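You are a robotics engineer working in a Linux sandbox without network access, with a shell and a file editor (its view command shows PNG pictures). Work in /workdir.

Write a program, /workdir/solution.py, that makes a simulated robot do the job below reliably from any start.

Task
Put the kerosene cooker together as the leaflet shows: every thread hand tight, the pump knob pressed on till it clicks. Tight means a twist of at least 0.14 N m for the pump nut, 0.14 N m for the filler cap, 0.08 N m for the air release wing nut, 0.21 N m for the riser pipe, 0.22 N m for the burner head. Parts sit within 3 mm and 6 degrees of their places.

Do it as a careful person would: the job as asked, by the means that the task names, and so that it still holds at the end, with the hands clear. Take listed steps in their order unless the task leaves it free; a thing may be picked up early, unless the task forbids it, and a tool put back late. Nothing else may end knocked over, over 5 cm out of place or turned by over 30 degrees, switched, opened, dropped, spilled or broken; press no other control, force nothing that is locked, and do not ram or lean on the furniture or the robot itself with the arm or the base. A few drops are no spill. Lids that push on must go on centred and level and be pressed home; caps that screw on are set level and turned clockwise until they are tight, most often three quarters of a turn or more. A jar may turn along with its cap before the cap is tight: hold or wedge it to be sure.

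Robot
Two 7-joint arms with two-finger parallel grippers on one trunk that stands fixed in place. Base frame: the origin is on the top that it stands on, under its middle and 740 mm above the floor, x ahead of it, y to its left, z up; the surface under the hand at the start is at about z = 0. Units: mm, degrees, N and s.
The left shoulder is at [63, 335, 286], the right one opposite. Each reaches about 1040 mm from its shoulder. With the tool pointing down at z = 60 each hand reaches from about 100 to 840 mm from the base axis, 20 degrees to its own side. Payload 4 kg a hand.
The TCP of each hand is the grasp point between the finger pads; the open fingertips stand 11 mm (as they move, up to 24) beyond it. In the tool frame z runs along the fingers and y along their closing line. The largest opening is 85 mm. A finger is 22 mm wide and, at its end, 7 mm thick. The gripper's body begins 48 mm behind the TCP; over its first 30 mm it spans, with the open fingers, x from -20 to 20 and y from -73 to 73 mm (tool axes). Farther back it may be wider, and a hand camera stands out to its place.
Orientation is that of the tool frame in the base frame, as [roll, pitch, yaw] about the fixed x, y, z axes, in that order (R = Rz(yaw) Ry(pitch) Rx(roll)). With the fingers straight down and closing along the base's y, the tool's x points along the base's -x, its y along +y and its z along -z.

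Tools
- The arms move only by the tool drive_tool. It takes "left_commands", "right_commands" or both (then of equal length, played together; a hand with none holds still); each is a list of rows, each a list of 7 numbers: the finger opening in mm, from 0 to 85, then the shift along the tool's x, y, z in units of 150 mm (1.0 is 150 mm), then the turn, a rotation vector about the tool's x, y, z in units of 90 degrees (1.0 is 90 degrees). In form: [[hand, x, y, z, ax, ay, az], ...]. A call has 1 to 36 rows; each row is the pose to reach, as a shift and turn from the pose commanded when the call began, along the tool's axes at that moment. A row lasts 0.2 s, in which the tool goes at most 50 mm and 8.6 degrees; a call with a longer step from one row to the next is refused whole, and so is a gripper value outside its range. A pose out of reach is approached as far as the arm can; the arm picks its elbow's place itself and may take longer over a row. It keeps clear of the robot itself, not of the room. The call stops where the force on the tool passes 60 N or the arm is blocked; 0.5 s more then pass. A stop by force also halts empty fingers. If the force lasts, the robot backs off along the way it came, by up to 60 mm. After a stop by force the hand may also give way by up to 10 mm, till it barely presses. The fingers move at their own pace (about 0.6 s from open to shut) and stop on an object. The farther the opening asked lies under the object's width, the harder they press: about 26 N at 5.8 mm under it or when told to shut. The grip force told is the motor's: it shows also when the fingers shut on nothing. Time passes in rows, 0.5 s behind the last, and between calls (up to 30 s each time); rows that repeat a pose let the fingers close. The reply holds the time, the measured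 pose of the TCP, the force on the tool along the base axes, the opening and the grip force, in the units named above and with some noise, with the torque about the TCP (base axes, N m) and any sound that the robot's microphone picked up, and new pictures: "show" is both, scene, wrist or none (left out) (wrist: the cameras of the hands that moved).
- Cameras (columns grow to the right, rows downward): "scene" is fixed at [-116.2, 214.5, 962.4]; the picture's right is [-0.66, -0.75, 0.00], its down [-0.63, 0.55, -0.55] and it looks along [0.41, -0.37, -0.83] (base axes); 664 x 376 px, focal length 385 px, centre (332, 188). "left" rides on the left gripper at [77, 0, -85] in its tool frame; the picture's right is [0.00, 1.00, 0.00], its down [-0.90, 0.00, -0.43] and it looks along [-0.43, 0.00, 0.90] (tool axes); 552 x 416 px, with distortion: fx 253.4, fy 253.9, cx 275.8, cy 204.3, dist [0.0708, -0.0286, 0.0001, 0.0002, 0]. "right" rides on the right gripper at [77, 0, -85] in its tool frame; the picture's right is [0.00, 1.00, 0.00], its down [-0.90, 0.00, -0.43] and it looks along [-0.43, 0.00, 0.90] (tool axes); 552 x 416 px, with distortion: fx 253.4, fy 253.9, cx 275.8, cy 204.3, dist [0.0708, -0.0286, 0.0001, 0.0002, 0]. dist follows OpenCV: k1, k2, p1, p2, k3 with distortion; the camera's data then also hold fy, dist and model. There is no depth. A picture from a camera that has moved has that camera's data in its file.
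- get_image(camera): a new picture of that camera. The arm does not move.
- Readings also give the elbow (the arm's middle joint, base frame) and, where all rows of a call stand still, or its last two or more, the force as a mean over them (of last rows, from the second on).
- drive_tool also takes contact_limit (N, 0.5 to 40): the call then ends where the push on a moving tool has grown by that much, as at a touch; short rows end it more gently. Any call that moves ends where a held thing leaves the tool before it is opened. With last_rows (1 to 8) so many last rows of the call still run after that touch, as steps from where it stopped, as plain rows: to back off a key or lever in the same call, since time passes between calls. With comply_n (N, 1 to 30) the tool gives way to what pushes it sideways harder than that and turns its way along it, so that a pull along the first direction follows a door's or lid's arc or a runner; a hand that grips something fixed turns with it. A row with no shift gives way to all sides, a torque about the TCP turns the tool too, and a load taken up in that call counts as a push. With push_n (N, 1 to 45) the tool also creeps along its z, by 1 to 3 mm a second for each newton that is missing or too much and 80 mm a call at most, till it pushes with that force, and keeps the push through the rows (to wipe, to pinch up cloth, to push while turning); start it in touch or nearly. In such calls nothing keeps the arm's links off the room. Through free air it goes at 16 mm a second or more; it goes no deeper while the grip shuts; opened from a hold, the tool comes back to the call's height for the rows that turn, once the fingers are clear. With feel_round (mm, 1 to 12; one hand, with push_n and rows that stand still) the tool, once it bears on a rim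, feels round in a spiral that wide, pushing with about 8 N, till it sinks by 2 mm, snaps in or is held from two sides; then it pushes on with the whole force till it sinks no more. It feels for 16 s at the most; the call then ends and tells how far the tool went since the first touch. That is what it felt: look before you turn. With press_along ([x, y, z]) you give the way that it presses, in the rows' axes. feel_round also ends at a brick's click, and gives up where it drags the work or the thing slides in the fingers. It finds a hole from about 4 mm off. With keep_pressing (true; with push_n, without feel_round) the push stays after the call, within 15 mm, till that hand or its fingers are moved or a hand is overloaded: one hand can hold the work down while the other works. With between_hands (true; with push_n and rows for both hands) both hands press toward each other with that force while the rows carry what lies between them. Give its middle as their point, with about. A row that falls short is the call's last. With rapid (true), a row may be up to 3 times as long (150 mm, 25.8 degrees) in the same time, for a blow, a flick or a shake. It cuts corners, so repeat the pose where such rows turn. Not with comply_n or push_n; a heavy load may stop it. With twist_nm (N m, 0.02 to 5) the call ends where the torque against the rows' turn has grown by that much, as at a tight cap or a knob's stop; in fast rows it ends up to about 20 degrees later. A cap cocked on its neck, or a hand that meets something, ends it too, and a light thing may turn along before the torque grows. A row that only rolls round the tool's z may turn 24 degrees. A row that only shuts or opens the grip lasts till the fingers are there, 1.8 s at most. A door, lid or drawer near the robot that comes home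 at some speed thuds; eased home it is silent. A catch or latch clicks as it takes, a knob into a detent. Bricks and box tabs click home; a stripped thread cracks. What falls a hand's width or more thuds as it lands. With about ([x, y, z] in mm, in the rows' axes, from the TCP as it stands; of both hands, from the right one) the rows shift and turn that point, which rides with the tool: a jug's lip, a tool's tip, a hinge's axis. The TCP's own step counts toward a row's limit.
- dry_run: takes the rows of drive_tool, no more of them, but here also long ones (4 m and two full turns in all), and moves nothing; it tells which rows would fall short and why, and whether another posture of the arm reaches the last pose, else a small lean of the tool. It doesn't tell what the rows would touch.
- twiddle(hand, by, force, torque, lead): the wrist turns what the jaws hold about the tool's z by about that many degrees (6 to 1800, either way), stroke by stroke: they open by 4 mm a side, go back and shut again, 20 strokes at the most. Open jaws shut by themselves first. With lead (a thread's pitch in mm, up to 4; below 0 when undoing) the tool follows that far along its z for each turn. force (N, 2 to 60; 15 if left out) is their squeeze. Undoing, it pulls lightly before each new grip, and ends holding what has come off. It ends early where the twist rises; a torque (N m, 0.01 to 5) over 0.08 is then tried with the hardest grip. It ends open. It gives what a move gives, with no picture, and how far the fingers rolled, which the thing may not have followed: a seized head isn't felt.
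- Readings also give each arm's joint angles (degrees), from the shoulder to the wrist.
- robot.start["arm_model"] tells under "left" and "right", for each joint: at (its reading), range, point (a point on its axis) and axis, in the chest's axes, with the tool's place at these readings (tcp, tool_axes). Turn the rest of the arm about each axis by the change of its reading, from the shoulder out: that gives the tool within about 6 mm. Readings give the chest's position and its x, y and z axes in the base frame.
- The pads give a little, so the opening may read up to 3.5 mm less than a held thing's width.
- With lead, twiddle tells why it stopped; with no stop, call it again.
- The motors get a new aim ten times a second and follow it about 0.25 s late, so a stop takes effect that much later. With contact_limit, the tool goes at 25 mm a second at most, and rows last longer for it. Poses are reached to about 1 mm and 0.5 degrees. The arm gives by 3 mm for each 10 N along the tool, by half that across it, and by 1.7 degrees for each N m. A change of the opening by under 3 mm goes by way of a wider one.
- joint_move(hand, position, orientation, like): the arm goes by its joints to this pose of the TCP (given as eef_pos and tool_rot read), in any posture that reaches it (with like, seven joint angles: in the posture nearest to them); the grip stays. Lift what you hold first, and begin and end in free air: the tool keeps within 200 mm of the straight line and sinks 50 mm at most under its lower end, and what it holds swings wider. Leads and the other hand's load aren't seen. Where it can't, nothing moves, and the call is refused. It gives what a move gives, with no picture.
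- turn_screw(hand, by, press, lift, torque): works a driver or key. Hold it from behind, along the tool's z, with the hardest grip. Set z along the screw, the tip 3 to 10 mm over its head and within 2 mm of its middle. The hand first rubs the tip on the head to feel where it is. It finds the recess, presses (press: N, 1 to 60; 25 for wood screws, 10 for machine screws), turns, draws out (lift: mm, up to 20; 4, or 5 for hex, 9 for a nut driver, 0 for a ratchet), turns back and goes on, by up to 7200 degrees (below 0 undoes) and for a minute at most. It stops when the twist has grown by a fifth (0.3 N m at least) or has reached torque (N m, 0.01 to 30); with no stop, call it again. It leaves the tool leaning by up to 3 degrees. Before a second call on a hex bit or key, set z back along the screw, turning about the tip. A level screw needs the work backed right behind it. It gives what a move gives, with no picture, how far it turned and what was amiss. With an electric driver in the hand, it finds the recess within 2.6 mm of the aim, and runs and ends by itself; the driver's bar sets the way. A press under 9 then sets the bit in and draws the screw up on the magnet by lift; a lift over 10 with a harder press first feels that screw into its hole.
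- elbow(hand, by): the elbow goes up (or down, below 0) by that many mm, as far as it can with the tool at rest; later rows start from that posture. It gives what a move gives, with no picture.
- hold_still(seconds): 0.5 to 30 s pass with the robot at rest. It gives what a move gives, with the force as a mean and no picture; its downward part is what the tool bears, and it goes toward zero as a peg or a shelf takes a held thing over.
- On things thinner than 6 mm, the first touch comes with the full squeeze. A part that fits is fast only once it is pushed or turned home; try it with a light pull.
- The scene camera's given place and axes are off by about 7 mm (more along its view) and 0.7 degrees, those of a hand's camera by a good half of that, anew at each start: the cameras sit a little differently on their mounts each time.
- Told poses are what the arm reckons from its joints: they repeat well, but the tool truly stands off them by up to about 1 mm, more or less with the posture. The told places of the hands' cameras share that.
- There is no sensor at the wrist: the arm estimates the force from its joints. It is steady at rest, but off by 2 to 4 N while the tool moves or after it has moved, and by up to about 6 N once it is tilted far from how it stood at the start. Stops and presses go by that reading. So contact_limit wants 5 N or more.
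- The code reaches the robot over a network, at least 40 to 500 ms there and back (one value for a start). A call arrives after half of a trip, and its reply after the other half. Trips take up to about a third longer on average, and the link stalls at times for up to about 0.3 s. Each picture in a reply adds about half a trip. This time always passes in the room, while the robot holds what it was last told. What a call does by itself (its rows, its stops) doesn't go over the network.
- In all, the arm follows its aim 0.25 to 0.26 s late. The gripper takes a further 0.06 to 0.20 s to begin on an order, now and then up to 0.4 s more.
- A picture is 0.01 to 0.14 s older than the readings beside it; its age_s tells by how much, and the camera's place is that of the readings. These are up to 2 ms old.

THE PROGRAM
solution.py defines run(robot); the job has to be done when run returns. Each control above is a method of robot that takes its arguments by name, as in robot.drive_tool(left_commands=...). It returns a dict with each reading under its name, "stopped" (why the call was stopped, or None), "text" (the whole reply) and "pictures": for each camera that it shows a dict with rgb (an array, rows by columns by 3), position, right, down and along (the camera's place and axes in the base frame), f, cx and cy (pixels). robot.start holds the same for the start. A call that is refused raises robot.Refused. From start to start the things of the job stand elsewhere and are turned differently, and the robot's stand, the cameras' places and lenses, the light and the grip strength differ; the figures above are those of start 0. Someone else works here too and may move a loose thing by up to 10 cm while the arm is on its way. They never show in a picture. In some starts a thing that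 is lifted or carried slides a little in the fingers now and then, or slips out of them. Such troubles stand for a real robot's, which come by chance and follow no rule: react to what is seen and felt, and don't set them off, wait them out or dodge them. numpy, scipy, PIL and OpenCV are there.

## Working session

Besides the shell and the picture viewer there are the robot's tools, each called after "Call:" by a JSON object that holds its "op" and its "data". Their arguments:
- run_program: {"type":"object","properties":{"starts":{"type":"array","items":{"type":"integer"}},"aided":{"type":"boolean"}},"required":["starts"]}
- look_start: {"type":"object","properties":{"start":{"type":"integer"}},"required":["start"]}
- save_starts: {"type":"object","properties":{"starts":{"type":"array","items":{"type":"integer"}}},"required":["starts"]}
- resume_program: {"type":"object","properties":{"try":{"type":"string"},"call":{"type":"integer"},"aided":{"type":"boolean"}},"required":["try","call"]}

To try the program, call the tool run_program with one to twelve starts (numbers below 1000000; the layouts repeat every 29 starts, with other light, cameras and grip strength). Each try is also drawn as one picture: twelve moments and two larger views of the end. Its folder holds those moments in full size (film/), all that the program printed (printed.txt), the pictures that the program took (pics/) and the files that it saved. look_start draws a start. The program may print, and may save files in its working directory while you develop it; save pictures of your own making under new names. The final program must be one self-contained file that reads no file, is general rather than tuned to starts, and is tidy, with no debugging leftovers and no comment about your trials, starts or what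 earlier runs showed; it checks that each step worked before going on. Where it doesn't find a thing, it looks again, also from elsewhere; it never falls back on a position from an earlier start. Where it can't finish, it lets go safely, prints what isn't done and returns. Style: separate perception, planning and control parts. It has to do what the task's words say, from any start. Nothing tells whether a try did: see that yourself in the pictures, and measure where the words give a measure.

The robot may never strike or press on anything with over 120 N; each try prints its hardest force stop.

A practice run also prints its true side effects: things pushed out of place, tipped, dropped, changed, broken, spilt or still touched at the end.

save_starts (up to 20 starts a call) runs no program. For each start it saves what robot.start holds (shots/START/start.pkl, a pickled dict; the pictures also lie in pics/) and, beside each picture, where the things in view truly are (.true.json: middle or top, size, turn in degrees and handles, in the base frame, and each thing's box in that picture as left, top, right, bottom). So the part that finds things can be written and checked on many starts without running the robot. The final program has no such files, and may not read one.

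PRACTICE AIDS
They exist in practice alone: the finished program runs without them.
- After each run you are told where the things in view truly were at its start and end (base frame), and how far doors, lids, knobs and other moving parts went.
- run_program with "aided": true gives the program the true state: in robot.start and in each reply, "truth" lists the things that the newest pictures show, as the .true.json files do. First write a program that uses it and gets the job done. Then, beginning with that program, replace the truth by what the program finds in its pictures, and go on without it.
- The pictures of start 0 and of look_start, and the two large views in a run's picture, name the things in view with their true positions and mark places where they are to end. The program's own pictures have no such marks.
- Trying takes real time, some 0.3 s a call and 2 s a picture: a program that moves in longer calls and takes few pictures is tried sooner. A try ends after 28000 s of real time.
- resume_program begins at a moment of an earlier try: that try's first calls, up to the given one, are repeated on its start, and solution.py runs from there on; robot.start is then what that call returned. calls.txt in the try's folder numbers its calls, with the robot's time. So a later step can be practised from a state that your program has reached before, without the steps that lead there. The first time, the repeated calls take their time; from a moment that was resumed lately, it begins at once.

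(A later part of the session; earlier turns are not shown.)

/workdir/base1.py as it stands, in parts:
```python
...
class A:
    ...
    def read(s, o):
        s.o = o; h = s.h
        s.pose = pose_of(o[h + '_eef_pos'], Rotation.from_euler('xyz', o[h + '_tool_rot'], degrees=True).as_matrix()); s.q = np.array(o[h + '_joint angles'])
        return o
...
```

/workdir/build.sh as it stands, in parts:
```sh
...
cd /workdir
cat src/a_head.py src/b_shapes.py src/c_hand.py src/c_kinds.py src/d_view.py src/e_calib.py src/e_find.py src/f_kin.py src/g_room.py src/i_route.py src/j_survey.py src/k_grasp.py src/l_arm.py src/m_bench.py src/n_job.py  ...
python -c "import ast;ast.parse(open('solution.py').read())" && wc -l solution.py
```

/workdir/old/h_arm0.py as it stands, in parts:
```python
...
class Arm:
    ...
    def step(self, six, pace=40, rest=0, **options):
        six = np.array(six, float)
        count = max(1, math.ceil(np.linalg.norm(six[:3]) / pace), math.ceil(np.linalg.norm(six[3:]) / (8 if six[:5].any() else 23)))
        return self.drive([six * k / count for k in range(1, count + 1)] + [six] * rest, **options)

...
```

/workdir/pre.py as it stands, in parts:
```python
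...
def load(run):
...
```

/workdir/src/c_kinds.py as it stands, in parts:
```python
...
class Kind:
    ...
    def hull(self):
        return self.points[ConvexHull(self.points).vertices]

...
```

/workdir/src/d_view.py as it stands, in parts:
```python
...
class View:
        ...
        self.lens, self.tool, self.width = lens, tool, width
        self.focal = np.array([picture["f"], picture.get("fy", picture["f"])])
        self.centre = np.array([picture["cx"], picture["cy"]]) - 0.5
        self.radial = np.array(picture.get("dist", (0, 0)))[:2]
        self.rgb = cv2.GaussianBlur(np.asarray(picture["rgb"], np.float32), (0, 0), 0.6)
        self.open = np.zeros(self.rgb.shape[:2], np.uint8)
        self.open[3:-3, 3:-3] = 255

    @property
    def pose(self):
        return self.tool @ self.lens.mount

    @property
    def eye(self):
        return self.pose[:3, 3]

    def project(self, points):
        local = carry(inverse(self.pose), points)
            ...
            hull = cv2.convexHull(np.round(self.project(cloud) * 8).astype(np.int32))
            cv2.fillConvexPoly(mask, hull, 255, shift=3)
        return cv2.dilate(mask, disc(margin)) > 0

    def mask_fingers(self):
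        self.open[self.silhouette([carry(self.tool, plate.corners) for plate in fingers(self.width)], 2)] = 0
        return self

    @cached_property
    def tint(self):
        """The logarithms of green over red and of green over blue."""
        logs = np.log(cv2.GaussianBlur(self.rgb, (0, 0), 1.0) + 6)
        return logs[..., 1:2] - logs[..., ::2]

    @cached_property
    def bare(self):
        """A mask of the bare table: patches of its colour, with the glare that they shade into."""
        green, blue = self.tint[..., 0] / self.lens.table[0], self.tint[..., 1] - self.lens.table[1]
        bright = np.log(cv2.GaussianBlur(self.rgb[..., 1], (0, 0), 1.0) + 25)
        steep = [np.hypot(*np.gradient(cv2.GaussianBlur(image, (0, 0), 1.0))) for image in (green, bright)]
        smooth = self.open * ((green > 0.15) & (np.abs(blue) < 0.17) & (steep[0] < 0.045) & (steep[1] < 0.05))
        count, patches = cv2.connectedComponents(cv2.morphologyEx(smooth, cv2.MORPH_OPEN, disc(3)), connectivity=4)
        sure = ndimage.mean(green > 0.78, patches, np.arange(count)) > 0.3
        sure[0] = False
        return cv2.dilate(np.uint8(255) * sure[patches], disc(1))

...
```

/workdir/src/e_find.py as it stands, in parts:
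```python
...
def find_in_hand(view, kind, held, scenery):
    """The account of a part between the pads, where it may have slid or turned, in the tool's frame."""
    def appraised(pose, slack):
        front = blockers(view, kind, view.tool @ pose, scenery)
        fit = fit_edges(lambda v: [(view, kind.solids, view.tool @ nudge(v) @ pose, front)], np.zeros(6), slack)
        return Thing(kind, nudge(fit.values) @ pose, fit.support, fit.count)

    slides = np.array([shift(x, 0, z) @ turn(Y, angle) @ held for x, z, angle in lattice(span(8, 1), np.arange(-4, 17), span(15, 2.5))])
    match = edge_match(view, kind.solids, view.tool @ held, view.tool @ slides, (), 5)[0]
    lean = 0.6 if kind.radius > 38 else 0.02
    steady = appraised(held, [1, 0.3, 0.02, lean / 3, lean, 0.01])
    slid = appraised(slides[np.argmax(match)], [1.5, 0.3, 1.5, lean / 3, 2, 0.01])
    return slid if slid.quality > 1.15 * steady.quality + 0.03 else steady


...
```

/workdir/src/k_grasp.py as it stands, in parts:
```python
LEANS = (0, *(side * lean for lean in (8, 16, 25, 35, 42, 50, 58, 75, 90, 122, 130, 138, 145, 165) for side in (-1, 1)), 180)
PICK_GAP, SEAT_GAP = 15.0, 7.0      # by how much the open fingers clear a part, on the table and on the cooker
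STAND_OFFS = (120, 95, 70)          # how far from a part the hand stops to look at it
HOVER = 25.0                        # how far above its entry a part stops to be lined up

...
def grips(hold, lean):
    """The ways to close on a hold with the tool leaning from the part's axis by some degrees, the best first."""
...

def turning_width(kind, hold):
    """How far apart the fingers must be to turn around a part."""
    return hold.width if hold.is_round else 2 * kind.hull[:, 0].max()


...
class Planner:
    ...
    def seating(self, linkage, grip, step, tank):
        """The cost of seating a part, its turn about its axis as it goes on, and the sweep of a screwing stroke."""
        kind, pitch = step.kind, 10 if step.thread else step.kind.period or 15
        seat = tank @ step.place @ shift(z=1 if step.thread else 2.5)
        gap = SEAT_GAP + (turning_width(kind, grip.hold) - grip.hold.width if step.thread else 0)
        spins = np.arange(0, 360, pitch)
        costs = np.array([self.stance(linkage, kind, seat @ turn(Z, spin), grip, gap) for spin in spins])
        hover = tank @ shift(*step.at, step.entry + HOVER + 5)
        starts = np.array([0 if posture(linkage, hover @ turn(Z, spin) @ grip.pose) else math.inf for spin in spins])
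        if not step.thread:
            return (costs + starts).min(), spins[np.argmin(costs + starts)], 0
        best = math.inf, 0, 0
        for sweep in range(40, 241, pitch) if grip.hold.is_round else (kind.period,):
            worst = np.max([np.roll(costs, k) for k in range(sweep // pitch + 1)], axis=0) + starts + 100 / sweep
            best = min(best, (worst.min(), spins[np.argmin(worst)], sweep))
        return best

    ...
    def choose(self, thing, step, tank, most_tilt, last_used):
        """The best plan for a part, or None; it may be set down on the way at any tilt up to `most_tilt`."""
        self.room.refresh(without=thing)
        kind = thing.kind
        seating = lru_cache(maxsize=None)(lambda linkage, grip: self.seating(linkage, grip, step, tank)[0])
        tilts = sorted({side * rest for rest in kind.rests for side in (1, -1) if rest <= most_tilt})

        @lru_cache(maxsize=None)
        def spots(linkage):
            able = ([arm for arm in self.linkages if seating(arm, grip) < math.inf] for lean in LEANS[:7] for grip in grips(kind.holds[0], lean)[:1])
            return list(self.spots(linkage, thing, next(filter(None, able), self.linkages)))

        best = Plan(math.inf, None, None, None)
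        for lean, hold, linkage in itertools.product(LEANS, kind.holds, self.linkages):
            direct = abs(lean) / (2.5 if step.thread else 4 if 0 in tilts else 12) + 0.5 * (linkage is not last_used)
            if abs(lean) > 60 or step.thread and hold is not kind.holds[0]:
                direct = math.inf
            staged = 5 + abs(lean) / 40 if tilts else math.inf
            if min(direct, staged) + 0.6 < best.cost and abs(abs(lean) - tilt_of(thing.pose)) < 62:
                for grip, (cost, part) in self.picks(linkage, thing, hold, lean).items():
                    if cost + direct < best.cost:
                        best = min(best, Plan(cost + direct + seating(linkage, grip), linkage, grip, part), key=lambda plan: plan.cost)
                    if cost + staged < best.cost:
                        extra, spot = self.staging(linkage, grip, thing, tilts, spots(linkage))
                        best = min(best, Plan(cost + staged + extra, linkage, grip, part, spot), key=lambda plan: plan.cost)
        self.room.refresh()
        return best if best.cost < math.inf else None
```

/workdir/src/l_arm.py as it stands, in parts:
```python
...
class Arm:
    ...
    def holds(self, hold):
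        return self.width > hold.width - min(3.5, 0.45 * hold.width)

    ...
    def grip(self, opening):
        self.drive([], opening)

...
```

```bash
cd /workdir/runs; sed -n 652,668p 009_start14/solution.py | cut -c1-240; grep -n "screw(" 013_start4/solution.py 011_start14/solution.py 009_start14/solution.py| cut -c1-240; sed -n 46,103p 013_start4/log.txt | cut -c1-330 | head -30; cat ../pre.py
```

```text
    def base_z(a, held): return (a.pose @ held)[2, 3]
    def lower(a, held, dist, limit=6):
        a.step([0, 0, dist, 0, 0, 0], pace=2, contact_limit=limit); a.say('lowered'); log('   part z', base_z(a, held))
    def leave(a, key, width, seat):
        a.grip(min(85, width + 12)); a.say('open'); a.step([0, 0, -50, 0, 0, 0]); a.look(key + ' left')
        log('TRUTH', [t for t in a.truth if t['name'] in (NAMES[key], 'cooker tank')], 'seat', carry(tank, seat))
        a.step([0, 0, a.pose[2, 3] - max(330, a.pose[2, 3] + 10), 0, 0, 0]); placed.append((SH[key], shift(*seat)))
    def screw(a, key, held, torque):
        for k in range(4):
            a.note(robot.twiddle(hand=a.side, by=720, force=20, torque=torque, lead=1.5)); a.say('twiddle'); log(a.reply['text'][:700]); a.opening = a.width
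            a.look(key + ' screwed'); log('TRUTH', [t for t in a.truth if t['name'] in (NAMES[key], 'cooker tank')])
            if a.reply['stopped']: break

    def arm_for(key):
        t = known[NAMES[key]]
        order = sorted(arms.values(), key=lambda a: flat_distance(t['centre'], a.linkage.shoulder))
        for a in order:
013_start4/solution.py:663:    def screw(a, key, held, torque):
011_start14/solution.py:651:    def screw(a, key, held, torque):
009_start14/solution.py:659:    def screw(a, key, held, torque):
009_start14/solution.py:680:    hover(a, 'filler', held, (-54, 0, 95), 4); lower(a, held, 16); screw(a, 'filler', held, 0.2); leave(a, 'filler', 35, (-54, 0, 85))
009_start14/solution.py:682:    hover(a, 'nut', held, (54, 0, 113), 40); lower(a, held, 52); screw(a, 'nut', held, 0.2); leave(a, 'nut', 32, (54, 0, 103))
009_start14/solution.py:686:    hover(a, 'riser', held, (0, 0, 93.7), 4); lower(a, held, 14); screw(a, 'riser', held, 0.3); leave(a, 'riser', 27.5, (0, 0, 88.4))
MOVED
locate inner [-1.14  0.07 -0.12  0.  ] 0.76
shut 272.4 r [ 367.6 -388.1   40.3] hd -11 err [-0.26 -0.17 -0.14] [0.12 0.08 0.09] w 26.7 37.2 F [ 1.7 -1.4  1.4] [0.26 0.17 0.05] [-12  31  -1 131   1  18  -1]  
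in hand [ 0.27  0.   32.42] [-0.55  0.16 -0.6   0.33  0.41 -0.  ] 0.78
tank [0.46 0.84 0.18 0.09]
in hand [ 0.27  0.   32.42] [-0.18 -0.33 -0.77 -0.18 -0.02  0.  ] 0.57
lowered 285.4 r [403.1  18.4 221.8] hd 45  w 26.7 36.6 F [0.2 0.6 2.2] [0.06 0.13 0.16] [44 28 -2 85  1 66 -1] stopped in row 8 (right hand): the force on the tool changed 
   part z 189.37833993032143
TRUTH [([404.0, 19.0, 57.0], [0.0, 113.0], 166.0, 0), ([404.0, 19.0, 200.0], [190.0, 211.0], 93.0, 0)] seat [403.    18.16 179.71]
locate outer [-0.48  0.64 -0.06  0.  ] 0.56
shut 301.9 r [ 342.1 -537.1   34. ] hd -36 err [-0.42  0.26  0.14] [ 0.02 -0.14 -0.01] w 41.6 37.2 F [-0.5  0.   1.4] [0.04 0.   0.06] [-36  34   0 125   0  22   1]  
in hand [ 0.43  0.   34.06] [ 1.16 -0.22 -1.08  0.48  1.46 -0.  ] 0.85
tank [ 0.16  0.02  0.26 -0.02]
in hand [ 0.43  0.   34.06] [ 1.14 -0.23 -1.07  0.39  1.42  0.  ] 0.81
lowered 316.5 r [403.4  19.  229.1] hd 45  w 41.3 36.0 F [-0.3  0.3  0.8] [ 0.15  0.04 -0.04] [44 28 -2 84  1 68 -1] stopped in row 10 (right hand): the force on the tool change 
   part z 195.04366301617875
TRUTH [([404.0, 19.0, 57.0], [0.0, 113.0], 166.0, 0), ([404.0, 19.0, 204.0], [190.0, 219.0], -115.0, 0)] seat [402.84  18.18 179.96]
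locate leg [ 0.11 -0.31 -0.02  0.  ] 0.62
shut 336.3 l [195.1 325.4 185.4] hd -89 err [-0.01 -0.29  0.23] [-0.1  0.1 -0. ] w 11.9 36.6 F [2.5 1.7 0.2] [-0.29  0.14  0.12] [  4 -15   2 144   1  51  87]  
in hand [ -0.61   0.   179.42] [-0.36  0.2   0.06  0.11  0.01  0.  ] 0.67
tank [-0.26 -1.96  0.   -0.02]
in hand [ -0.61   0.   179.42] [-0.7  -0.27 -0.18 -0.14 -0.04  0.  ] 0.71
lowered 355.3 l [454.3 -63.9 209.2] hd -45  w 11.9 36.8 F [0.4 0.1 1.8] [-0.1  -0.08  0.24] [44 38 -1 70  1 72  0] stopped in row 28 (left hand): the force on the tool changed 
   part z 29.782920538840727
TRUTH [([404.0, 19.0, 57.0], [0.0, 113.0], 166.0, 0), ([454.0, -64.0, 130.0], [30.0, 229.0], -45.0, 0), ([196.0, 274.0, 106.0], [6.0, 205.0], -89.0, 0), ([197.0, 222.0, 106.0], [6.0, 205.0], -89.0, 0), ([198.0, 170.0, 106.0], [6.0, 205.0], -89.0, 0)] seat [453.64 -63.05  19.97]
locate leg [ 0.24 -0.03 -0.02  0.  ] 0.64
shut 372.5 l [195.6 274.1 185.5] hd -89 err [-0.64  0.13  0.33] [ 0.1 -0.1 -0. ] w 11.9 36.7 F [1.2 0.6 1.2] [-0.17  0.08  0.19] [ 24 -13   1 143   0  50  66]  
in hand [  0.45   0.   179.52] [-0.79 -0.05 -0.29  0.12 -0.05  0.  ] 0.71
tank [ 0.5   1.1   0.04 -0.38]
in hand [  0.45   0.   179.52] [ 0.41 -0.06  0.09  0.2   0.06 -0.  ] 0.74
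for _f in ['a_head','b_shapes','c_hand','c_kinds','d_view','e_calib','e_find','f_kin','g_room','i_route','j_survey','k_grasp','l_arm','m_bench','n_job']: exec(open(f'src/{_f}.py').read())
exec(open('dev.py').read())
np.set_printoptions(precision=2,suppress=True,linewidth=170)
def load(run):
    S=pickle.load(open(f'runs/{run}/shots.pkl','rb')); lenses={}; out=[]
    for s in S:
        p=dict(s['picture'])
        if p['rgb'].ndim<3: p['rgb']=cv2.imdecode(p['rgb'],1)
        lens=lenses.setdefault(s['side'],Lens(s['mount']))
        v=View(p,lens,s['tool'],s['width']).mask_fingers(); v.tag=s['tag']; v.side=s['side']; v.truth=s['truth']; out.append(v)
    for h,l in lenses.items(): l.learn_table([v for v in out if v.side==h and v.tag=='first'] or [v for v in out if v.side==h])
    return out
def show_map(a,shape=Room.SHAPE,top=320):
    im=cv2.applyColorMap(np.clip(a.reshape(shape)/top*255,0,255).astype(np.uint8),cv2.COLORMAP_TURBO)
    return cv2.resize(im[::-1,::-1],None,fx=2,fy=2,interpolation=cv2.INTER_NEAREST)

KINDS={k.name:k for k in globals().copy().values() if isinstance(k,Kind)}; KINDS['cooker tank']=TANK
def truths(vs):
    T={}
    for v in vs:
        for t in v.truth or []:
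            if t['name'] in KINDS: T[(t['name'],tuple(t['centre']))]=t
    return list(T.values())
def verdict(th,T):
    if th is None: return 'NONE'
    c=[t for t in T if KINDS[t['name']] is th.kind]
    if not c: return f'{th.kind.name[:9]} q{th.quality:.2f} ?'
    t=min(c,key=lambda t:flat_distance(t['centre'],th.middle)); d=np.linalg.norm(th.middle-t['centre']); dt=tilt_of(th.pose)-t['tilt']
    dy=wrapped(heading(th.pose[:3,0])-t['yaw']+(90 if th.kind is BOARD else 0),th.kind.period) if th.kind.period else 0
    return f"{th.kind.name[-9:]} q{th.quality:.2f} d{d:.0f}"+(f' TILT{tilt_of(th.pose):.0f}/{t["tilt"]}' if t['tilt'] or abs(dt)>3 else '')+(f' yaw{dy:.0f}' if abs(dy)>1.5 else '')
def load_cal(r):
    al=load(r); sc,m=pickle.load(open(f'runs/{r}/large.pkl','rb'))
    for v in al: v.lens.mount=m[v.side]
    return al,[Thing(KINDS[n],p) for n,p in sc]
```

```bash
cd /workdir; cat > /tmp/ext.py <<'E'
import json,glob,numpy as np,collections
out=[]
for k in range(29):
    T={}
    for f in sorted(glob.glob(f'shots/{k}/pics/*.true.json')):
        J=json.load(open(f)); L=J if isinstance(J,list) else J['things']
        for t in L: T[(t['name'],tuple(t['centre']))]=t
    tank=[t for t in T.values() if t['name']=='cooker tank']
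    c=np.array(tank[0]['centre'][:2]) if tank else None
    own=['fibre washer','pump plunger','air release wing nut','filler cap','pump nut','pump knob','riser pipe','priming dish','burner head','inner burner cap','outer burner cap','cooker leg','pan support']
    P=np.array([t['centre'][:2] for t in T.values() if t['name'] in own])
    O=[(t['name'],t['centre'][:2]) for t in T.values() if t['name'] not in own+['cooker tank']]
    print(k,c,'n',len(P),'x',P[:,0].min(),P[:,0].max(),'y',P[:,1].min(),P[:,1].max(),'maxd',np.linalg.norm(P-c,axis=1).max().round(), O[:4])
E
python /tmp/ext.py | cut -c1-250
```

```text
0 [ 322. -141.] n 15 x 130.0 482.0 y -611.0 245.0 maxd 481.0 []
1 [ 348. -130.] n 14 x 81.0 540.0 y -624.0 178.0 maxd 501.0 [('parts board', [330.0, -425.0])]
2 [ 343. -280.] n 15 x 112.0 551.0 y -717.0 127.0 maxd 439.0 []
3 [ 151. -162.] n 15 x 120.0 502.0 y -622.0 203.0 maxd 529.0 []
4 [404.  20.] n 14 x 141.0 416.0 y -538.0 326.0 maxd 608.0 [('cooker leaflet', [695.0, 40.0])]
5 [ 362. -261.] n 15 x 56.0 579.0 y -681.0 59.0 maxd 504.0 []
6 [ 278. -135.] n 15 x 125.0 542.0 y -630.0 230.0 maxd 497.0 []
7 [ 380. -275.] n 15 x -15.0 397.0 y -794.0 84.0 maxd 529.0 []
8 [273. -93.] n 15 x 113.0 559.0 y -586.0 297.0 maxd 517.0 []
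9 [ 414. -119.] n 15 x 100.0 579.0 y -609.0 219.0 maxd 495.0 []
10 [ 327. -436.] n 15 x 61.0 368.0 y -853.0 -33.0 maxd 451.0 []
11 [ 369. -264.] n 15 x 104.0 532.0 y -730.0 67.0 maxd 473.0 []
12 [354. -50.] n 15 x 160.0 610.0 y -431.0 324.0 maxd 393.0 []
13 [ 243. -154.] n 15 x 13.0 534.0 y -625.0 245.0 maxd 523.0 []
14 [390. -60.] n 15 x 64.0 522.0 y -582.0 285.0 maxd 523.0 []
15 [ 399. -119.] n 15 x 147.0 519.0 y -556.0 146.0 maxd 464.0 []
16 [ 318. -112.] n 15 x 142.0 582.0 y -557.0 237.0 maxd 487.0 []
17 [321.   0.] n 14 x 101.0 484.0 y -436.0 392.0 maxd 465.0 [('cooker leaflet', [712.0, 30.0])]
18 [ 276. -455.] n 15 x 116.0 465.0 y -898.0 -51.0 maxd 444.0 []
19 [419. -35.] n 15 x 124.0 548.0 y -522.0 254.0 maxd 489.0 []
20 [398.  37.] n 15 x 82.0 478.0 y -426.0 404.0 maxd 486.0 []
21 [479.  94.] n 15 x 107.0 794.0 y -86.0 316.0 maxd 393.0 []
22 [ 363. -228.] n 15 x 140.0 632.0 y -647.0 36.0 maxd 477.0 []
23 [404. -16.] n 15 x 183.0 629.0 y -554.0 311.0 maxd 550.0 []
24 [338. 153.] n 15 x 70.0 510.0 y -337.0 526.0 maxd 505.0 []
25 [ 356. -442.] n 15 x 49.0 504.0 y -787.0 -95.0 maxd 402.0 []
26 [ 300. -151.] n 14 x 157.0 548.0 y -634.0 247.0 maxd 485.0 [('cooker leaflet', [704.0, -63.0])]
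27 [375. -93.] n 15 x 161.0 549.0 y -598.0 205.0 maxd 505.0 []
28 [ 388. -308.] n 15 x 126.0 482.0 y -776.0 -10.0 maxd 476.0 []
```

```bash
cd /workdir/runs; sed -n 684,712p 013_start4/solution.py | cut -c1-260; sed -n 19,46p 013_start4/log.txt | cut -c1-420
```

```text
            else: out.append(f'{ts[0]} {heard}')
        log(n, ' | '.join(out)); a.say('crept')
    def strokes(a, n, sweep, pitch, gap, count, twist=0.12):
        base = a.aim.copy(); total = 0
        for k in range(count):
            a.step([0, 0, pitch * sweep / 360, 0, 0, sweep], twist_nm=twist)
            done = (heading(base[:3, 0]) - heading(a.pose[:3, 0]) + 10) % 360 - 10; total += done
            if k == 0 or a.reply['stopped']: log(n, 'stroke', k, round(total), a.pose[:3, 3], a.width, a.force, a.torque[2], a.reply.get('heard', ''), (a.reply['stopped'] or '')[:50])
            if a.reply['stopped']: break
            a.grip(gap); a.step([0, 0, 0, 0, 0, -sweep - 4]); a.step([0, 0, 0, 0, 0, 4]); a.grip(0)
        log(tr(a, n))

    a = arm_for('washer'); held = pick(a, 'washer', -2, 24.8, cam=0)
    hover(a, 'washer', held, (0, 0, 85.4), 14); lower(a, held, 16); leave(a, 'washer', 24.8, (0, 0, 85.4))
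    a = arm_for('riser'); held = pick(a, 'riser', 4, 27.5)
    hover(a, 'riser', held, (0, 0, 93.7), 4, turn_in=90); lower(a, held, 14)
    strokes(a, 'riser', 180, 1.25, 34, 16); creep(a, 'riser', 12, 3); leave(a, 'riser', 27.5, (0, 0, 88.4))
    a = arm_for('dish'); held = pick(a, 'dish', 2, 52)
    hover(a, 'dish', held, (0, 0, 152), 5); lower(a, held, 22); leave(a, 'dish', 52, (0, 0, 139.4))
    a = arm_for('head'); held = pick(a, 'head', 32, 50)
    hover(a, 'head', held, (0, 0, 152), 5, turn_in=90); lower(a, held, 20)
    strokes(a, 'head', 180, 1.25, 57, 16); creep(a, 'head', 12, 3); leave(a, 'head', 50, (0, 0, 141.4))
    a = arm_for('inner'); held = pick(a, 'inner', 9, 27)
    hover(a, 'inner', held, (0, 0, 194), 5); lower(a, held, 25); leave(a, 'inner', 27, (0, 0, 180))
    a = arm_for('outer'); held = pick(a, 'outer', 12, 42)
    hover(a, 'outer', held, (0, 0, 203), 5); lower(a, held, 35); leave(a, 'outer', 42, (0, 0, 180))
    R.swing(park['right']); a = L
    legs = [t for t in robot.start['truth'] if t['name'] == 'cooker leg']
    az0 = heading(tank[:3, 3] - a.linkage.shoulder)
   part z 93.50745255113787
riser stroke 0 30 [403.3  18.9 120.8] 26.7 [0.5 0.1 1.5] 0.0  stopped in row 6 (right hand): the torque grew by 
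[(-148.0, 93.0, 0), (166.0, 0.0, 0)]
riser -0.06  | 100:0.02,0.01  -154.0/166.0 | -0.03  | 94:0.03,0.01  -160.0/166.0 | 0.0  | 88:0.0,-0.02  -166.0/166.0 | -0.02  | 82:0.14,0.11  -172.0/166.0 | 0.03  | 76:-0.05,-0.03  -178.0/166.0 | 0.15  | 70:0.06,0.06  177.0/166.0
crept 151.8 r [403.2  18.9 120.6] hd 70  w 26.7 37.0 F [0.1 0.  1.4] [0.1  0.13 0.06] [ 54  36  13  94 -10  52  33]  
TRUTH [([404.0, 19.0, 57.0], [0.0, 113.0], 166.0, 0), ([404.0, 19.0, 125.0], [93.0, 156.0], 177.0, 0)] seat [403.6   19.39  88.11]
locate dish [-1.23 -0.47 -0.05 -0.  ] 0.67
shut 166.8 r [ 309.2 -155.9   28.2] hd 35 err [2.43 0.57 6.05] [-0.43 -0.79 -0.16] w 51.3 36.6 F [ 1.9 -1.3 16.3] [-0.39  0.   -0.02] [ 36  32   1 134   0  14  -1]  
in hand [-2.51  0.   28.22] [ 0.2  -0.   -1.43 -0.12 -0.94  0.  ] 0.66
tank [ 0.23  1.04 -0.   -0.05]
in hand [-2.51  0.   28.22] [ 0.25 -0.14 -1.45 -0.35 -0.78  0.  ] 0.66
lowered 179.9 r [405.   20.2 171.3] hd 45  w 50.5 34.0 F [ 0.8 -1.1  1.7] [0.28 0.18 0.02] [44 32 -2 89  1 59 -1] stopped in row 10 (right hand): the force on the tool change 
   part z 143.0888500914047
TRUTH [([404.0, 19.0, 57.0], [0.0, 113.0], 166.0, 0), ([405.0, 20.0, 150.0], [143.0, 156.0], 60.0, 0)] seat [403.12  18.43 139.1 ]
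locate head [-0.99  1.54 -0.02  0.  ] 0.25
shut 194.1 r [ 352.5 -308.2   60.7] hd 4 err [-0.51  0.26  0.13] [-0.11  0.09  0.09] w 49.1 36.9 F [-0.9  0.4  0.8] [0.27 0.03 0.1 ] [  4  26   0 134   0  21   0]  
in hand [ 0.58  0.   52.72] [-0.42  0.03 -0.77 -0.47 -0.2  -0.  ] 0.39
tank [-0.41 -0.54 -0.18 -0.01]
in hand [ 0.58  0.   52.72] [-0.08 -0.15 -0.16 -0.31  0.07  0.  ] 0.29
lowered 208.5 r [404.7  18.5 208.7] hd 135  w 49.1 36.6 F [ 0.3 -0.7  1.4] [-0.05  0.01  0.19] [44 30 -2 86  2 65 89] stopped in row 3 (right hand): the force on the tool changed 
   part z 155.9814953899658
head stroke 0 180 [404.3  18.5 207.5] 49.1 [ 0.5  0.2 -0.5] -0.04  
head stroke 1 353 [403.1  19.5 207.5] 48.9 [-1.   0.   0.5] -0.02  stopped in row 23 (right hand): the torque grew by
[(166.0, 0.0, 0)]
head -0.04  | -44:0.11,0.11  166.0/166.0 | 0.28  | -50:0.02,0.01  166.0/166.0 | -0.02  | -56:-0.15,-0.17  166.0/166.0 | -0.06  | -62:-0.07,-0.05  166.0/166.0 | -0.02  | -68:-0.08,-0.06  166.0/166.0 | -0.04  | -74:-0.09,-0.1  166.0/166.0
crept 245.2 r [403.4  19.7 207.3] hd -74  w 48.9 36.5 F [ 0.6 -0.6  1.5] [ 0.05  0.13 -0.1 ] [  21   36  -42   85   25   69 -140]  
TRUTH [([404.0, 19.0, 57.0], [0.0, 113.0], 166.0, 0)] seat [403.65  18.86 140.93]
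MOVED
```

```bash
cd /workdir/runs; for s in 14 9; do awk '/SEARCH/,0' 017_start$s/log.txt | grep -E "^      [a-z ].* q0|plan|tres [1-9]" | cut -c1-110 | awk '{print}' | sed -n 1,26p; echo; done; awk '/SEARCH/,0' 017_start14/log.txt 017_start9/log.txt | grep -E "^      .* q0" | awk '{for(i=1;i<=NF;i++) if($i ~ /^q0/) q=$i; print}' | grep -E " [45678][0-9][0-9]\.[0-9 ] +[0-9. ]+\]" | grep -v -E -- "-[0-9]" | grep -oE "q0\.[0-9]+" | sort | uniq -c | tail -8; ls ../pics | head -30
```

```text
      pump nut q0.75 n205 [150.4 -67.4   7.4] t0.0 
      pump knob q0.74 n180 [ 413.8 -581.7   12.6] t0.0 
      ming dish q0.66 n539 [ 395.  -261.7   14.4] t0.0 
      rner head q0.66 n497 [ 210.3 -432.4   34.1] t0.0 
      urner cap q0.66 n222 [ 522.4 -474.5   14.4] t0.0 
      iser pipe q0.54 n298 [  63.9 -214.8   31.5] t0.0 
      urner cap q0.52 n148 [ 236.1 -191.5   10.5] t0.0 
      iller cap q0.29 n199 [420.9 623.3  16.9] t94.6
 945.2 #281   plan ('L', np.float64(11.5), 'lean 90', (array([620. , 358.5,  17.3]), 90)) 2.2s
      iller cap q0.35 n128 [415.7 626.6   8.5] t0.0
      iller cap q0.29 n251 [415.6 624.4  18.2] t90.1
      iller cap q0.35 n258 [239.6 624.1  17. ] t92.5
      pump nut q0.76 n179 [150.1 -67.5   7.5] t0.0 
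      urner cap q0.44 n210 [507.1 432.5  13.6] t89.3 
      iser pipe q0.43 n318 [258.5 959.2  31.5] t0.0 
      urner cap q0.36 n249 [503.6 410.4  20.6] t86.6 
      rner head q0.35 n392 [ 265.5 1026.9   21.2] t74.0 
      iller cap q0.33 n270 [256.2 628.8  16.8] t89.1 
      pump knob q0.31 n235 [507.6 481.2  12.9] t87.3 
      ming dish q0.27 n512 [418.3 639.7   6.5] t0.0
1261.5 #345   plan ('L', np.float64(9.5), 'lean 35', (array([210., 690.,   0.]), 0)) 3.7s
      iller cap q0.26 n105 [403.4 642.2  17.4] t86.8
      iller cap q0.30 n251 [242.  625.1  18.3] t90.3
      iller cap q0.30 n289 [241.1 624.3  17.3] t96.5
      pump nut q0.72 n188 [150.4 -67.4   7.5] t0.0 
      urner cap q0.41 n286 [496.9 408.9  20.7] t87.2 

1163.7 #355   went left [516.  443.6 315. ] 1 tres 2.0 [-15.  22.  -1.  77.   0.  81. 150.]
1176.3 #358   went right [ 620.  -330.1  315. ] 2 tres 4.0 [ -0.  36.  -0.  54.   0.  90. 150.]
      pump nut q0.71 n193 [ 272.5 -204.3    7.5] t0.0 
      ming dish q0.62 n475 [ 193.3 -119.9    6.3] t0.0 
      pump knob q0.61 n179 [ 379.7 -609.3   12.5] t0.0 
      urner cap q0.59 n221 [ 578.7 -313.7   14.5] t0.0 
      urner cap q0.53 n137 [ 542.8 -598.    10.5] t0.0 
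      iser pipe q0.53 n323 [ 361.2 -537.8   39.6] t0.0 
      rner head q0.58 n591 [ 503.8 -312.2   20.2] t72.2 
      iller cap q0.29 n235 [317.8 586.5  17.9] t90.1
1230.3 #372   plan ('L', np.float64(11.8), 'lean 90', (array([630. , 338.5,  17.3]), 90)) 3.4s
      iller cap q0.33 n137 [250.8 572.8  17.3] t88.8
      iller cap q0.35 n233 [422.  573.4  18.6] t83.0
      iller cap q0.33 n239 [422.5 572.4  17.6] t84.9
      ming dish q0.60 n395 [ 193.7 -120.     6.5] t0.0 
      urner cap q0.44 n187 [504.  388.4  12.9] t83.5 
      pump nut q0.36 n207 [241.4 906.5  16. ] t93.3 
      iller cap q0.35 n256 [328.1 573.1  17. ] t91.1 
      rner head q0.34 n377 [290.4 981.1  20.3] t69.0 
      iser pipe q0.29 n323 [246.8 970.7  12.2] t94.7 
      urner cap q0.25 n331 [503.8 354.3  20.9] t88.7
1560.2 #431   plan ('L', np.float64(11.1), 'lean 90', (array([222.6, 644.2,  17.3]), 90)) 4.2s
      iller cap q0.28 n112 [431.  581.2   8.5] t0.0
      iller cap q0.25 n235 [420.3 591.2   8.5] t0.0
      iller cap q0.28 n289 [418.3 581.4  17.3] t86.3
      ming dish q0.63 n431 [ 193.4 -119.6    6.4] t0.0 

      4 q0.34
      8 q0.35
      2 q0.36
      2 q0.40
      2 q0.41
      1 q0.42
      2 q0.44
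      1 q0.46
```

```bash
cd /workdir; cat p1.py p3.py | cut -c1-220; grep -E "^(hover|lowered|twiddle)" runs/009_start14/log.txt | sed -n 9,20p | cut -c1-190; ls pics | head; ls tmp | grep -i leaf
```

```text
exec(open('pre.py').read())
def linkages(k):
    s=pickle.load(open(f'shots/{k}/start.pkl','rb'))
    return [Linkage(s['arm_model'][h],np.array(s['chest position'])) for h in('left','right')], s['pictures']['scene']['position']
def play(room,L,tank,things):
    pl=Planner(room,L); last=None; out=[]
    for step in STEPS:
        t0=time.time(); c=[t for t in things if t.kind is step.kind]
        if not c: out.append(step.kind.name[-6:]+' -'); room.add(Thing(step.kind,tank.pose@step.place)); continue
        th=min(c,key=lambda t:flat_distance(t.middle,tank.middle)); things.remove(th); s=step.kind.name[-6:]; may=tilt_of(th.pose)+10
        for _ in range(4):
            p=pl.choose(th,step,tank.pose,may,last)
            if p is None: s+=' NONE'; break
            last=p.linkage; lean=tilt_of(p.grip.pose@turn(X,180))*np.sign(-p.grip.pose[0,2])
            s+=f" {'LR'[L.index(last)]}{p.cost:.1f}"+(f'^{lean:.0f}' if abs(lean)>1 else '')
            if p.spot is None:
                if step.thread: room.refresh(without=th); s+=' w%d'%pl.seating(last,p.grip,step,tank.pose)[2]
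                break
            room.remove(th); th=Thing(th.kind,p.spot); room.add(th); may=tilt_of(p.spot)-45; s+=f'>({p.spot[0,3]:.0f},{p.spot[1,3]:.0f},t{tilt_of(p.spot):.0f})'
        room.remove(th); room.add(Thing(step.kind,tank.pose@step.place))
        if time.time()-t0>8: s+=' %.0fs'%(time.time()-t0)
        out.append(s)
    return ' | '.join(out)
if __name__=='__main__':
  for k in sys.argv[1:]:
    r=f'016_start{k}'; al,_=load_cal(r); L,mast=linkages(k); room=Room([l.foot for l in L]); t0=time.time()
    for v in al:
        if v.tag in('first','survey','tank'): room.carve(v)
    del al
    things=[Thing(KINDS[n],p,q) for n,p,q in pickle.load(open(f'runs/{r}/all.pkl','rb'))]; room.add(*things)
    print(k,play(room,L,things[0],things),'%.0fs'%(time.time()-t0),flush=True)
exec(open('plib.py').read())
def tank_of(k):
    for f in sorted(glob.glob(f'shots/{k}/pics/*.true.json')):
        J=json.load(open(f)); T=J if isinstance(J,list) else J['things']
        for t in T:
            if t['name']=='cooker tank': return shift(*t['centre'][:2])@turn(Z,t['yaw'])
if __name__=='__main__':
  for k in (sys.argv[1:] or range(29)):
    L,mast=linkages(k); room=Room([l.foot for l in L]); room.ceiling[:]=0; tank=tank_of(k)
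    if tank is None: print(k,'no tank'); continue
    room.add(Thing(TANK,tank)); pl=Planner(room,L); out=[]
    for step in STEPS:
        g=grips(step.kind.holds[0],0)[0]
        r=[pl.seating(l,g,step,tank) for l in L]
        out.append(step.kind.name[-4:]+' '+'/'.join('-' if c==math.inf else '%.1f'%c+(':%d'%w if w else '') for c,s,w in r))
        if len(sys.argv)>1 and step.kind is WING_NUT:
            for l in L: print([(s,round(pl.stance(l,WING_NUT,tank@step.place@turn(Z,s),g,28),1), None if l.solve(tank@step.place@turn(Z,s)@g.pose) is None else round(l.solve(tank@step.place@turn(Z,s)@g.pose)[6])) for s i
        room.add(Thing(step.kind,tank@step.place))
    print(k,tank[:2,3],' '.join(o for o in out if o.count('-')==2 or min(float(x.split(':')[0]) for x in o.split(' ')[-1].split('/') if x!='-')>2.2),flush=True)
hover 163.4 r [ 368.2 -109.3  125.6] hd 36 err [0.77 0.52 0.07] [0.08 0.06 0.23] w 34.3 25.5 F [ 0.  -0.4 -0.6] [ 0.03 -0.08  0.16] [ 34  24  -1 114   1  42   0]  {"right joints allow a turn
hover 164.3 r [ 367.4 -110.1  125.3] hd 35 err [-0.03 -0.28 -0.23] [-0.33 -0.23 -0.27] w 34.3 25.1 F [-0.6 -0.1  0.2] [ 0.02 -0.12  0.  ] [ 35  24  -1 115   1  41  -1]  {"right joints allow 
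hover 165.2 r [ 367.3 -109.8  125.3] hd 36 err [-0.13  0.02 -0.23] [0.08 0.06 0.23] w 34.3 24.7 F [-1.1 -1.1 -0.4] [ 0.22 -0.2   0.07] [ 34  24  -1 115   1  41   0]  {"right joints allow a t
lowered 167.4 r [ 367.5 -109.7  117.2] hd 36  w 34.3 25.0 F [ 0.4 -0.5 -0.2] [ 0.08 -0.1   0.15] [ 34  25  -1 115   1  40   0] stopped in row 6 (right hand): the force on the tool changed by
twiddle 217.9 r [ 367.8 -109.1  114.3] hd -144  w 51.6 0.1 F [-0.9 -0.7 -0.8] [ 0.09 -0.18 -0.02] [  70   30   47  117  -31   45 -148]  {'fingers rolled': 720.0, 'strokes': 5}
twiddle 258.7 r [ 367.  -109.8  113.1] hd -82  w 51.6 0.1 F [-0.6  0.1 -0.4] [-0.13 -0.03 -0.09] [ 60  27  32 117 -21  41 -97] the twist at the wrist rose to the torque asked for {'fingers r
hover 307.7 r [410.1 -12.7 178.7] hd 42 err [-0.27 -0.78 -0.29] [ 0.15  0.13 -0.06] w 31.6 25.0 F [-0.5 -1.1  0.1] [ 0.11 -0.07  0.  ] [41 29 -2 92  1 58  0]  {"right joints allow a turn abo
hover 308.6 r [410.4 -12.2 178.7] hd 42 err [ 0.03 -0.28 -0.29] [0.01 0.28 0.24] w 31.6 25.1 F [-1.  -0.6 -0.4] [ 0.03 -0.08  0.  ] [41 29 -2 92  1 59  0]  {"right joints allow a turn about 
hover 309.5 r [409.8 -11.5 179. ] hd 42 err [-0.57  0.42  0.01] [-0.16 -0.28 -0.16] w 31.6 24.4 F [-0.1 -1.5 -1.9] [ 0.18  0.01 -0.09] [41 29 -2 92  1 58 -1]  {"right joints allow a turn abo
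lowered 315.6 r [409.6 -11.6 134.7] hd 42  w 31.6 24.5 F [ 0.5 -0.3  0.3] [0.07 0.09 0.13] [41 33 -2 96  2 51 -1] stopped in row 25 (right hand): the force on the tool changed by as much as 
twiddle 366.0 r [410.2 -10.8 131.1] hd -138  w 47.5 0.1 F [ 0.5 -1.1  0.8] [ 0.14  0.01 -0.05] [  69   38   42   97  -29   57 -154]  {'fingers rolled': 720.0, 'strokes': 5}
twiddle 406.9 r [411.  -10.5 129.9] hd -79  w 47.2 0.0 F [ 0.  -0.6  0.2] [0.02 0.03 0.03] [  60   35   28   96  -20   54 -103] the twist at the wrist rose to the torque asked for {'fingers 
```

```bash
cd /workdir; cp -r src old/src_017; python - <<'E'
import re
def sub(f,a,b,n=1):
    s=open('src/'+f).read(); assert s.count(a)>=1,(f,a); open('src/'+f,'w').write(s.replace(a,b) if n==0 else s.replace(a,b,n))
# planner
sub('k_grasp.py','''PICK_GAP, SEAT_GAP = 15.0, 7.0      # by how much the open fingers clear a part, on the table and on the cooker
''','''PICK_GAP, SEAT_GAP = 15.0, 7.0      # by how much the open fingers clear a part, on the table and on the cooker
TWIDDLE_GAP, LONGEST_TWIDDLE = 16.0, 150
''')
sub('k_grasp.py','''def turning_width(kind, hold):
    """How far apart the fingers must be to turn around a part."""
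    return hold.width if hold.is_round else 2 * kind.hull[:, 0].max()
''','''def plain_grip(kind):
    """The grip straight from above."""
    return grips(kind.holds[0], 0)[0]


def turning_width(kind):
    """How far apart the fingers are as they turn back around a part."""
    return kind.holds[0].width + TWIDDLE_GAP if kind.holds[0].is_round else 2 * kind.hull[:, 0].max() + SEAT_GAP
''')
sub('k_grasp.py','gap = SEAT_GAP + (turning_width(kind, grip.hold) - grip.hold.width if step.thread else 0)','gap = turning_width(kind) - grip.hold.width if step.thread else SEAT_GAP')
sub('k_grasp.py','for sweep in range(40, 241, pitch) if','for sweep in range(40, LONGEST_TWIDDLE + 1, pitch) if')
sub('k_grasp.py','''            direct = abs(lean) / (2.5 if step.thread else 4 if 0 in tilts else 12) + 0.5 * (linkage is not last_used)
            if abs(lean) > 60 or step.thread and hold is not kind.holds[0]:''','''            direct = abs(lean) / (4 if 0 in tilts else 12) + 0.5 * (linkage is not last_used)
            if abs(lean) > 60 or step.thread and (lean or hold is not kind.holds[0]):''')
sub('d_view.py','''    @cached_property
    def tint(self):''','''    @property
    def tint(self):''')
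sub('d_view.py','''        green, blue = self.tint[..., 0] / self.lens.table[0], self.tint[..., 1] - self.lens.table[1]
''','''        green, blue = np.moveaxis(self.tint - self.lens.table * [0, 1], 2, 0).astype(np.float32)
        green /= self.lens.table[0]
''')
sub('e_find.py','return slid if slid.quality > 1.15 * steady.quality + 0.03 else steady','return slid if slid.edges > 30 and slid.quality > 1.15 * steady.quality + 0.03 else steady')
E
timeout 900 python p3.py 2>&1 | cut -c1-200
```

```text
0 [ 322. -141.] 
1 [ 348. -130.] 
2 [ 343. -280.] 
3 [ 151. -162.]  nut -/-  leg -/-
4 [404.  20.] 
5 [ 362. -261.] 
6 [ 278. -135.] 
7 [ 380. -275.] 
8 [273. -93.] 
9 [ 414. -119.] 
10 [ 327. -436.] 
11 [ 369. -264.] 
12 [354. -50.] 
13 [ 243. -154.] 
14 [390. -60.] 
15 [ 399. -119.] 
16 [ 318. -112.] 
17 [321.   0.] 
18 [ 276. -455.]  cap -/-
19 [419. -35.] 
20 [398.  37.] 
21 [479.  94.] 
22 [ 363. -228.] 
23 [404. -16.] 
24 [338. 153.] 
25 [ 356. -442.] pipe -/2.3:80
26 [ 300. -151.] 
27 [375. -93.] 
28 [ 388. -308.] 
```

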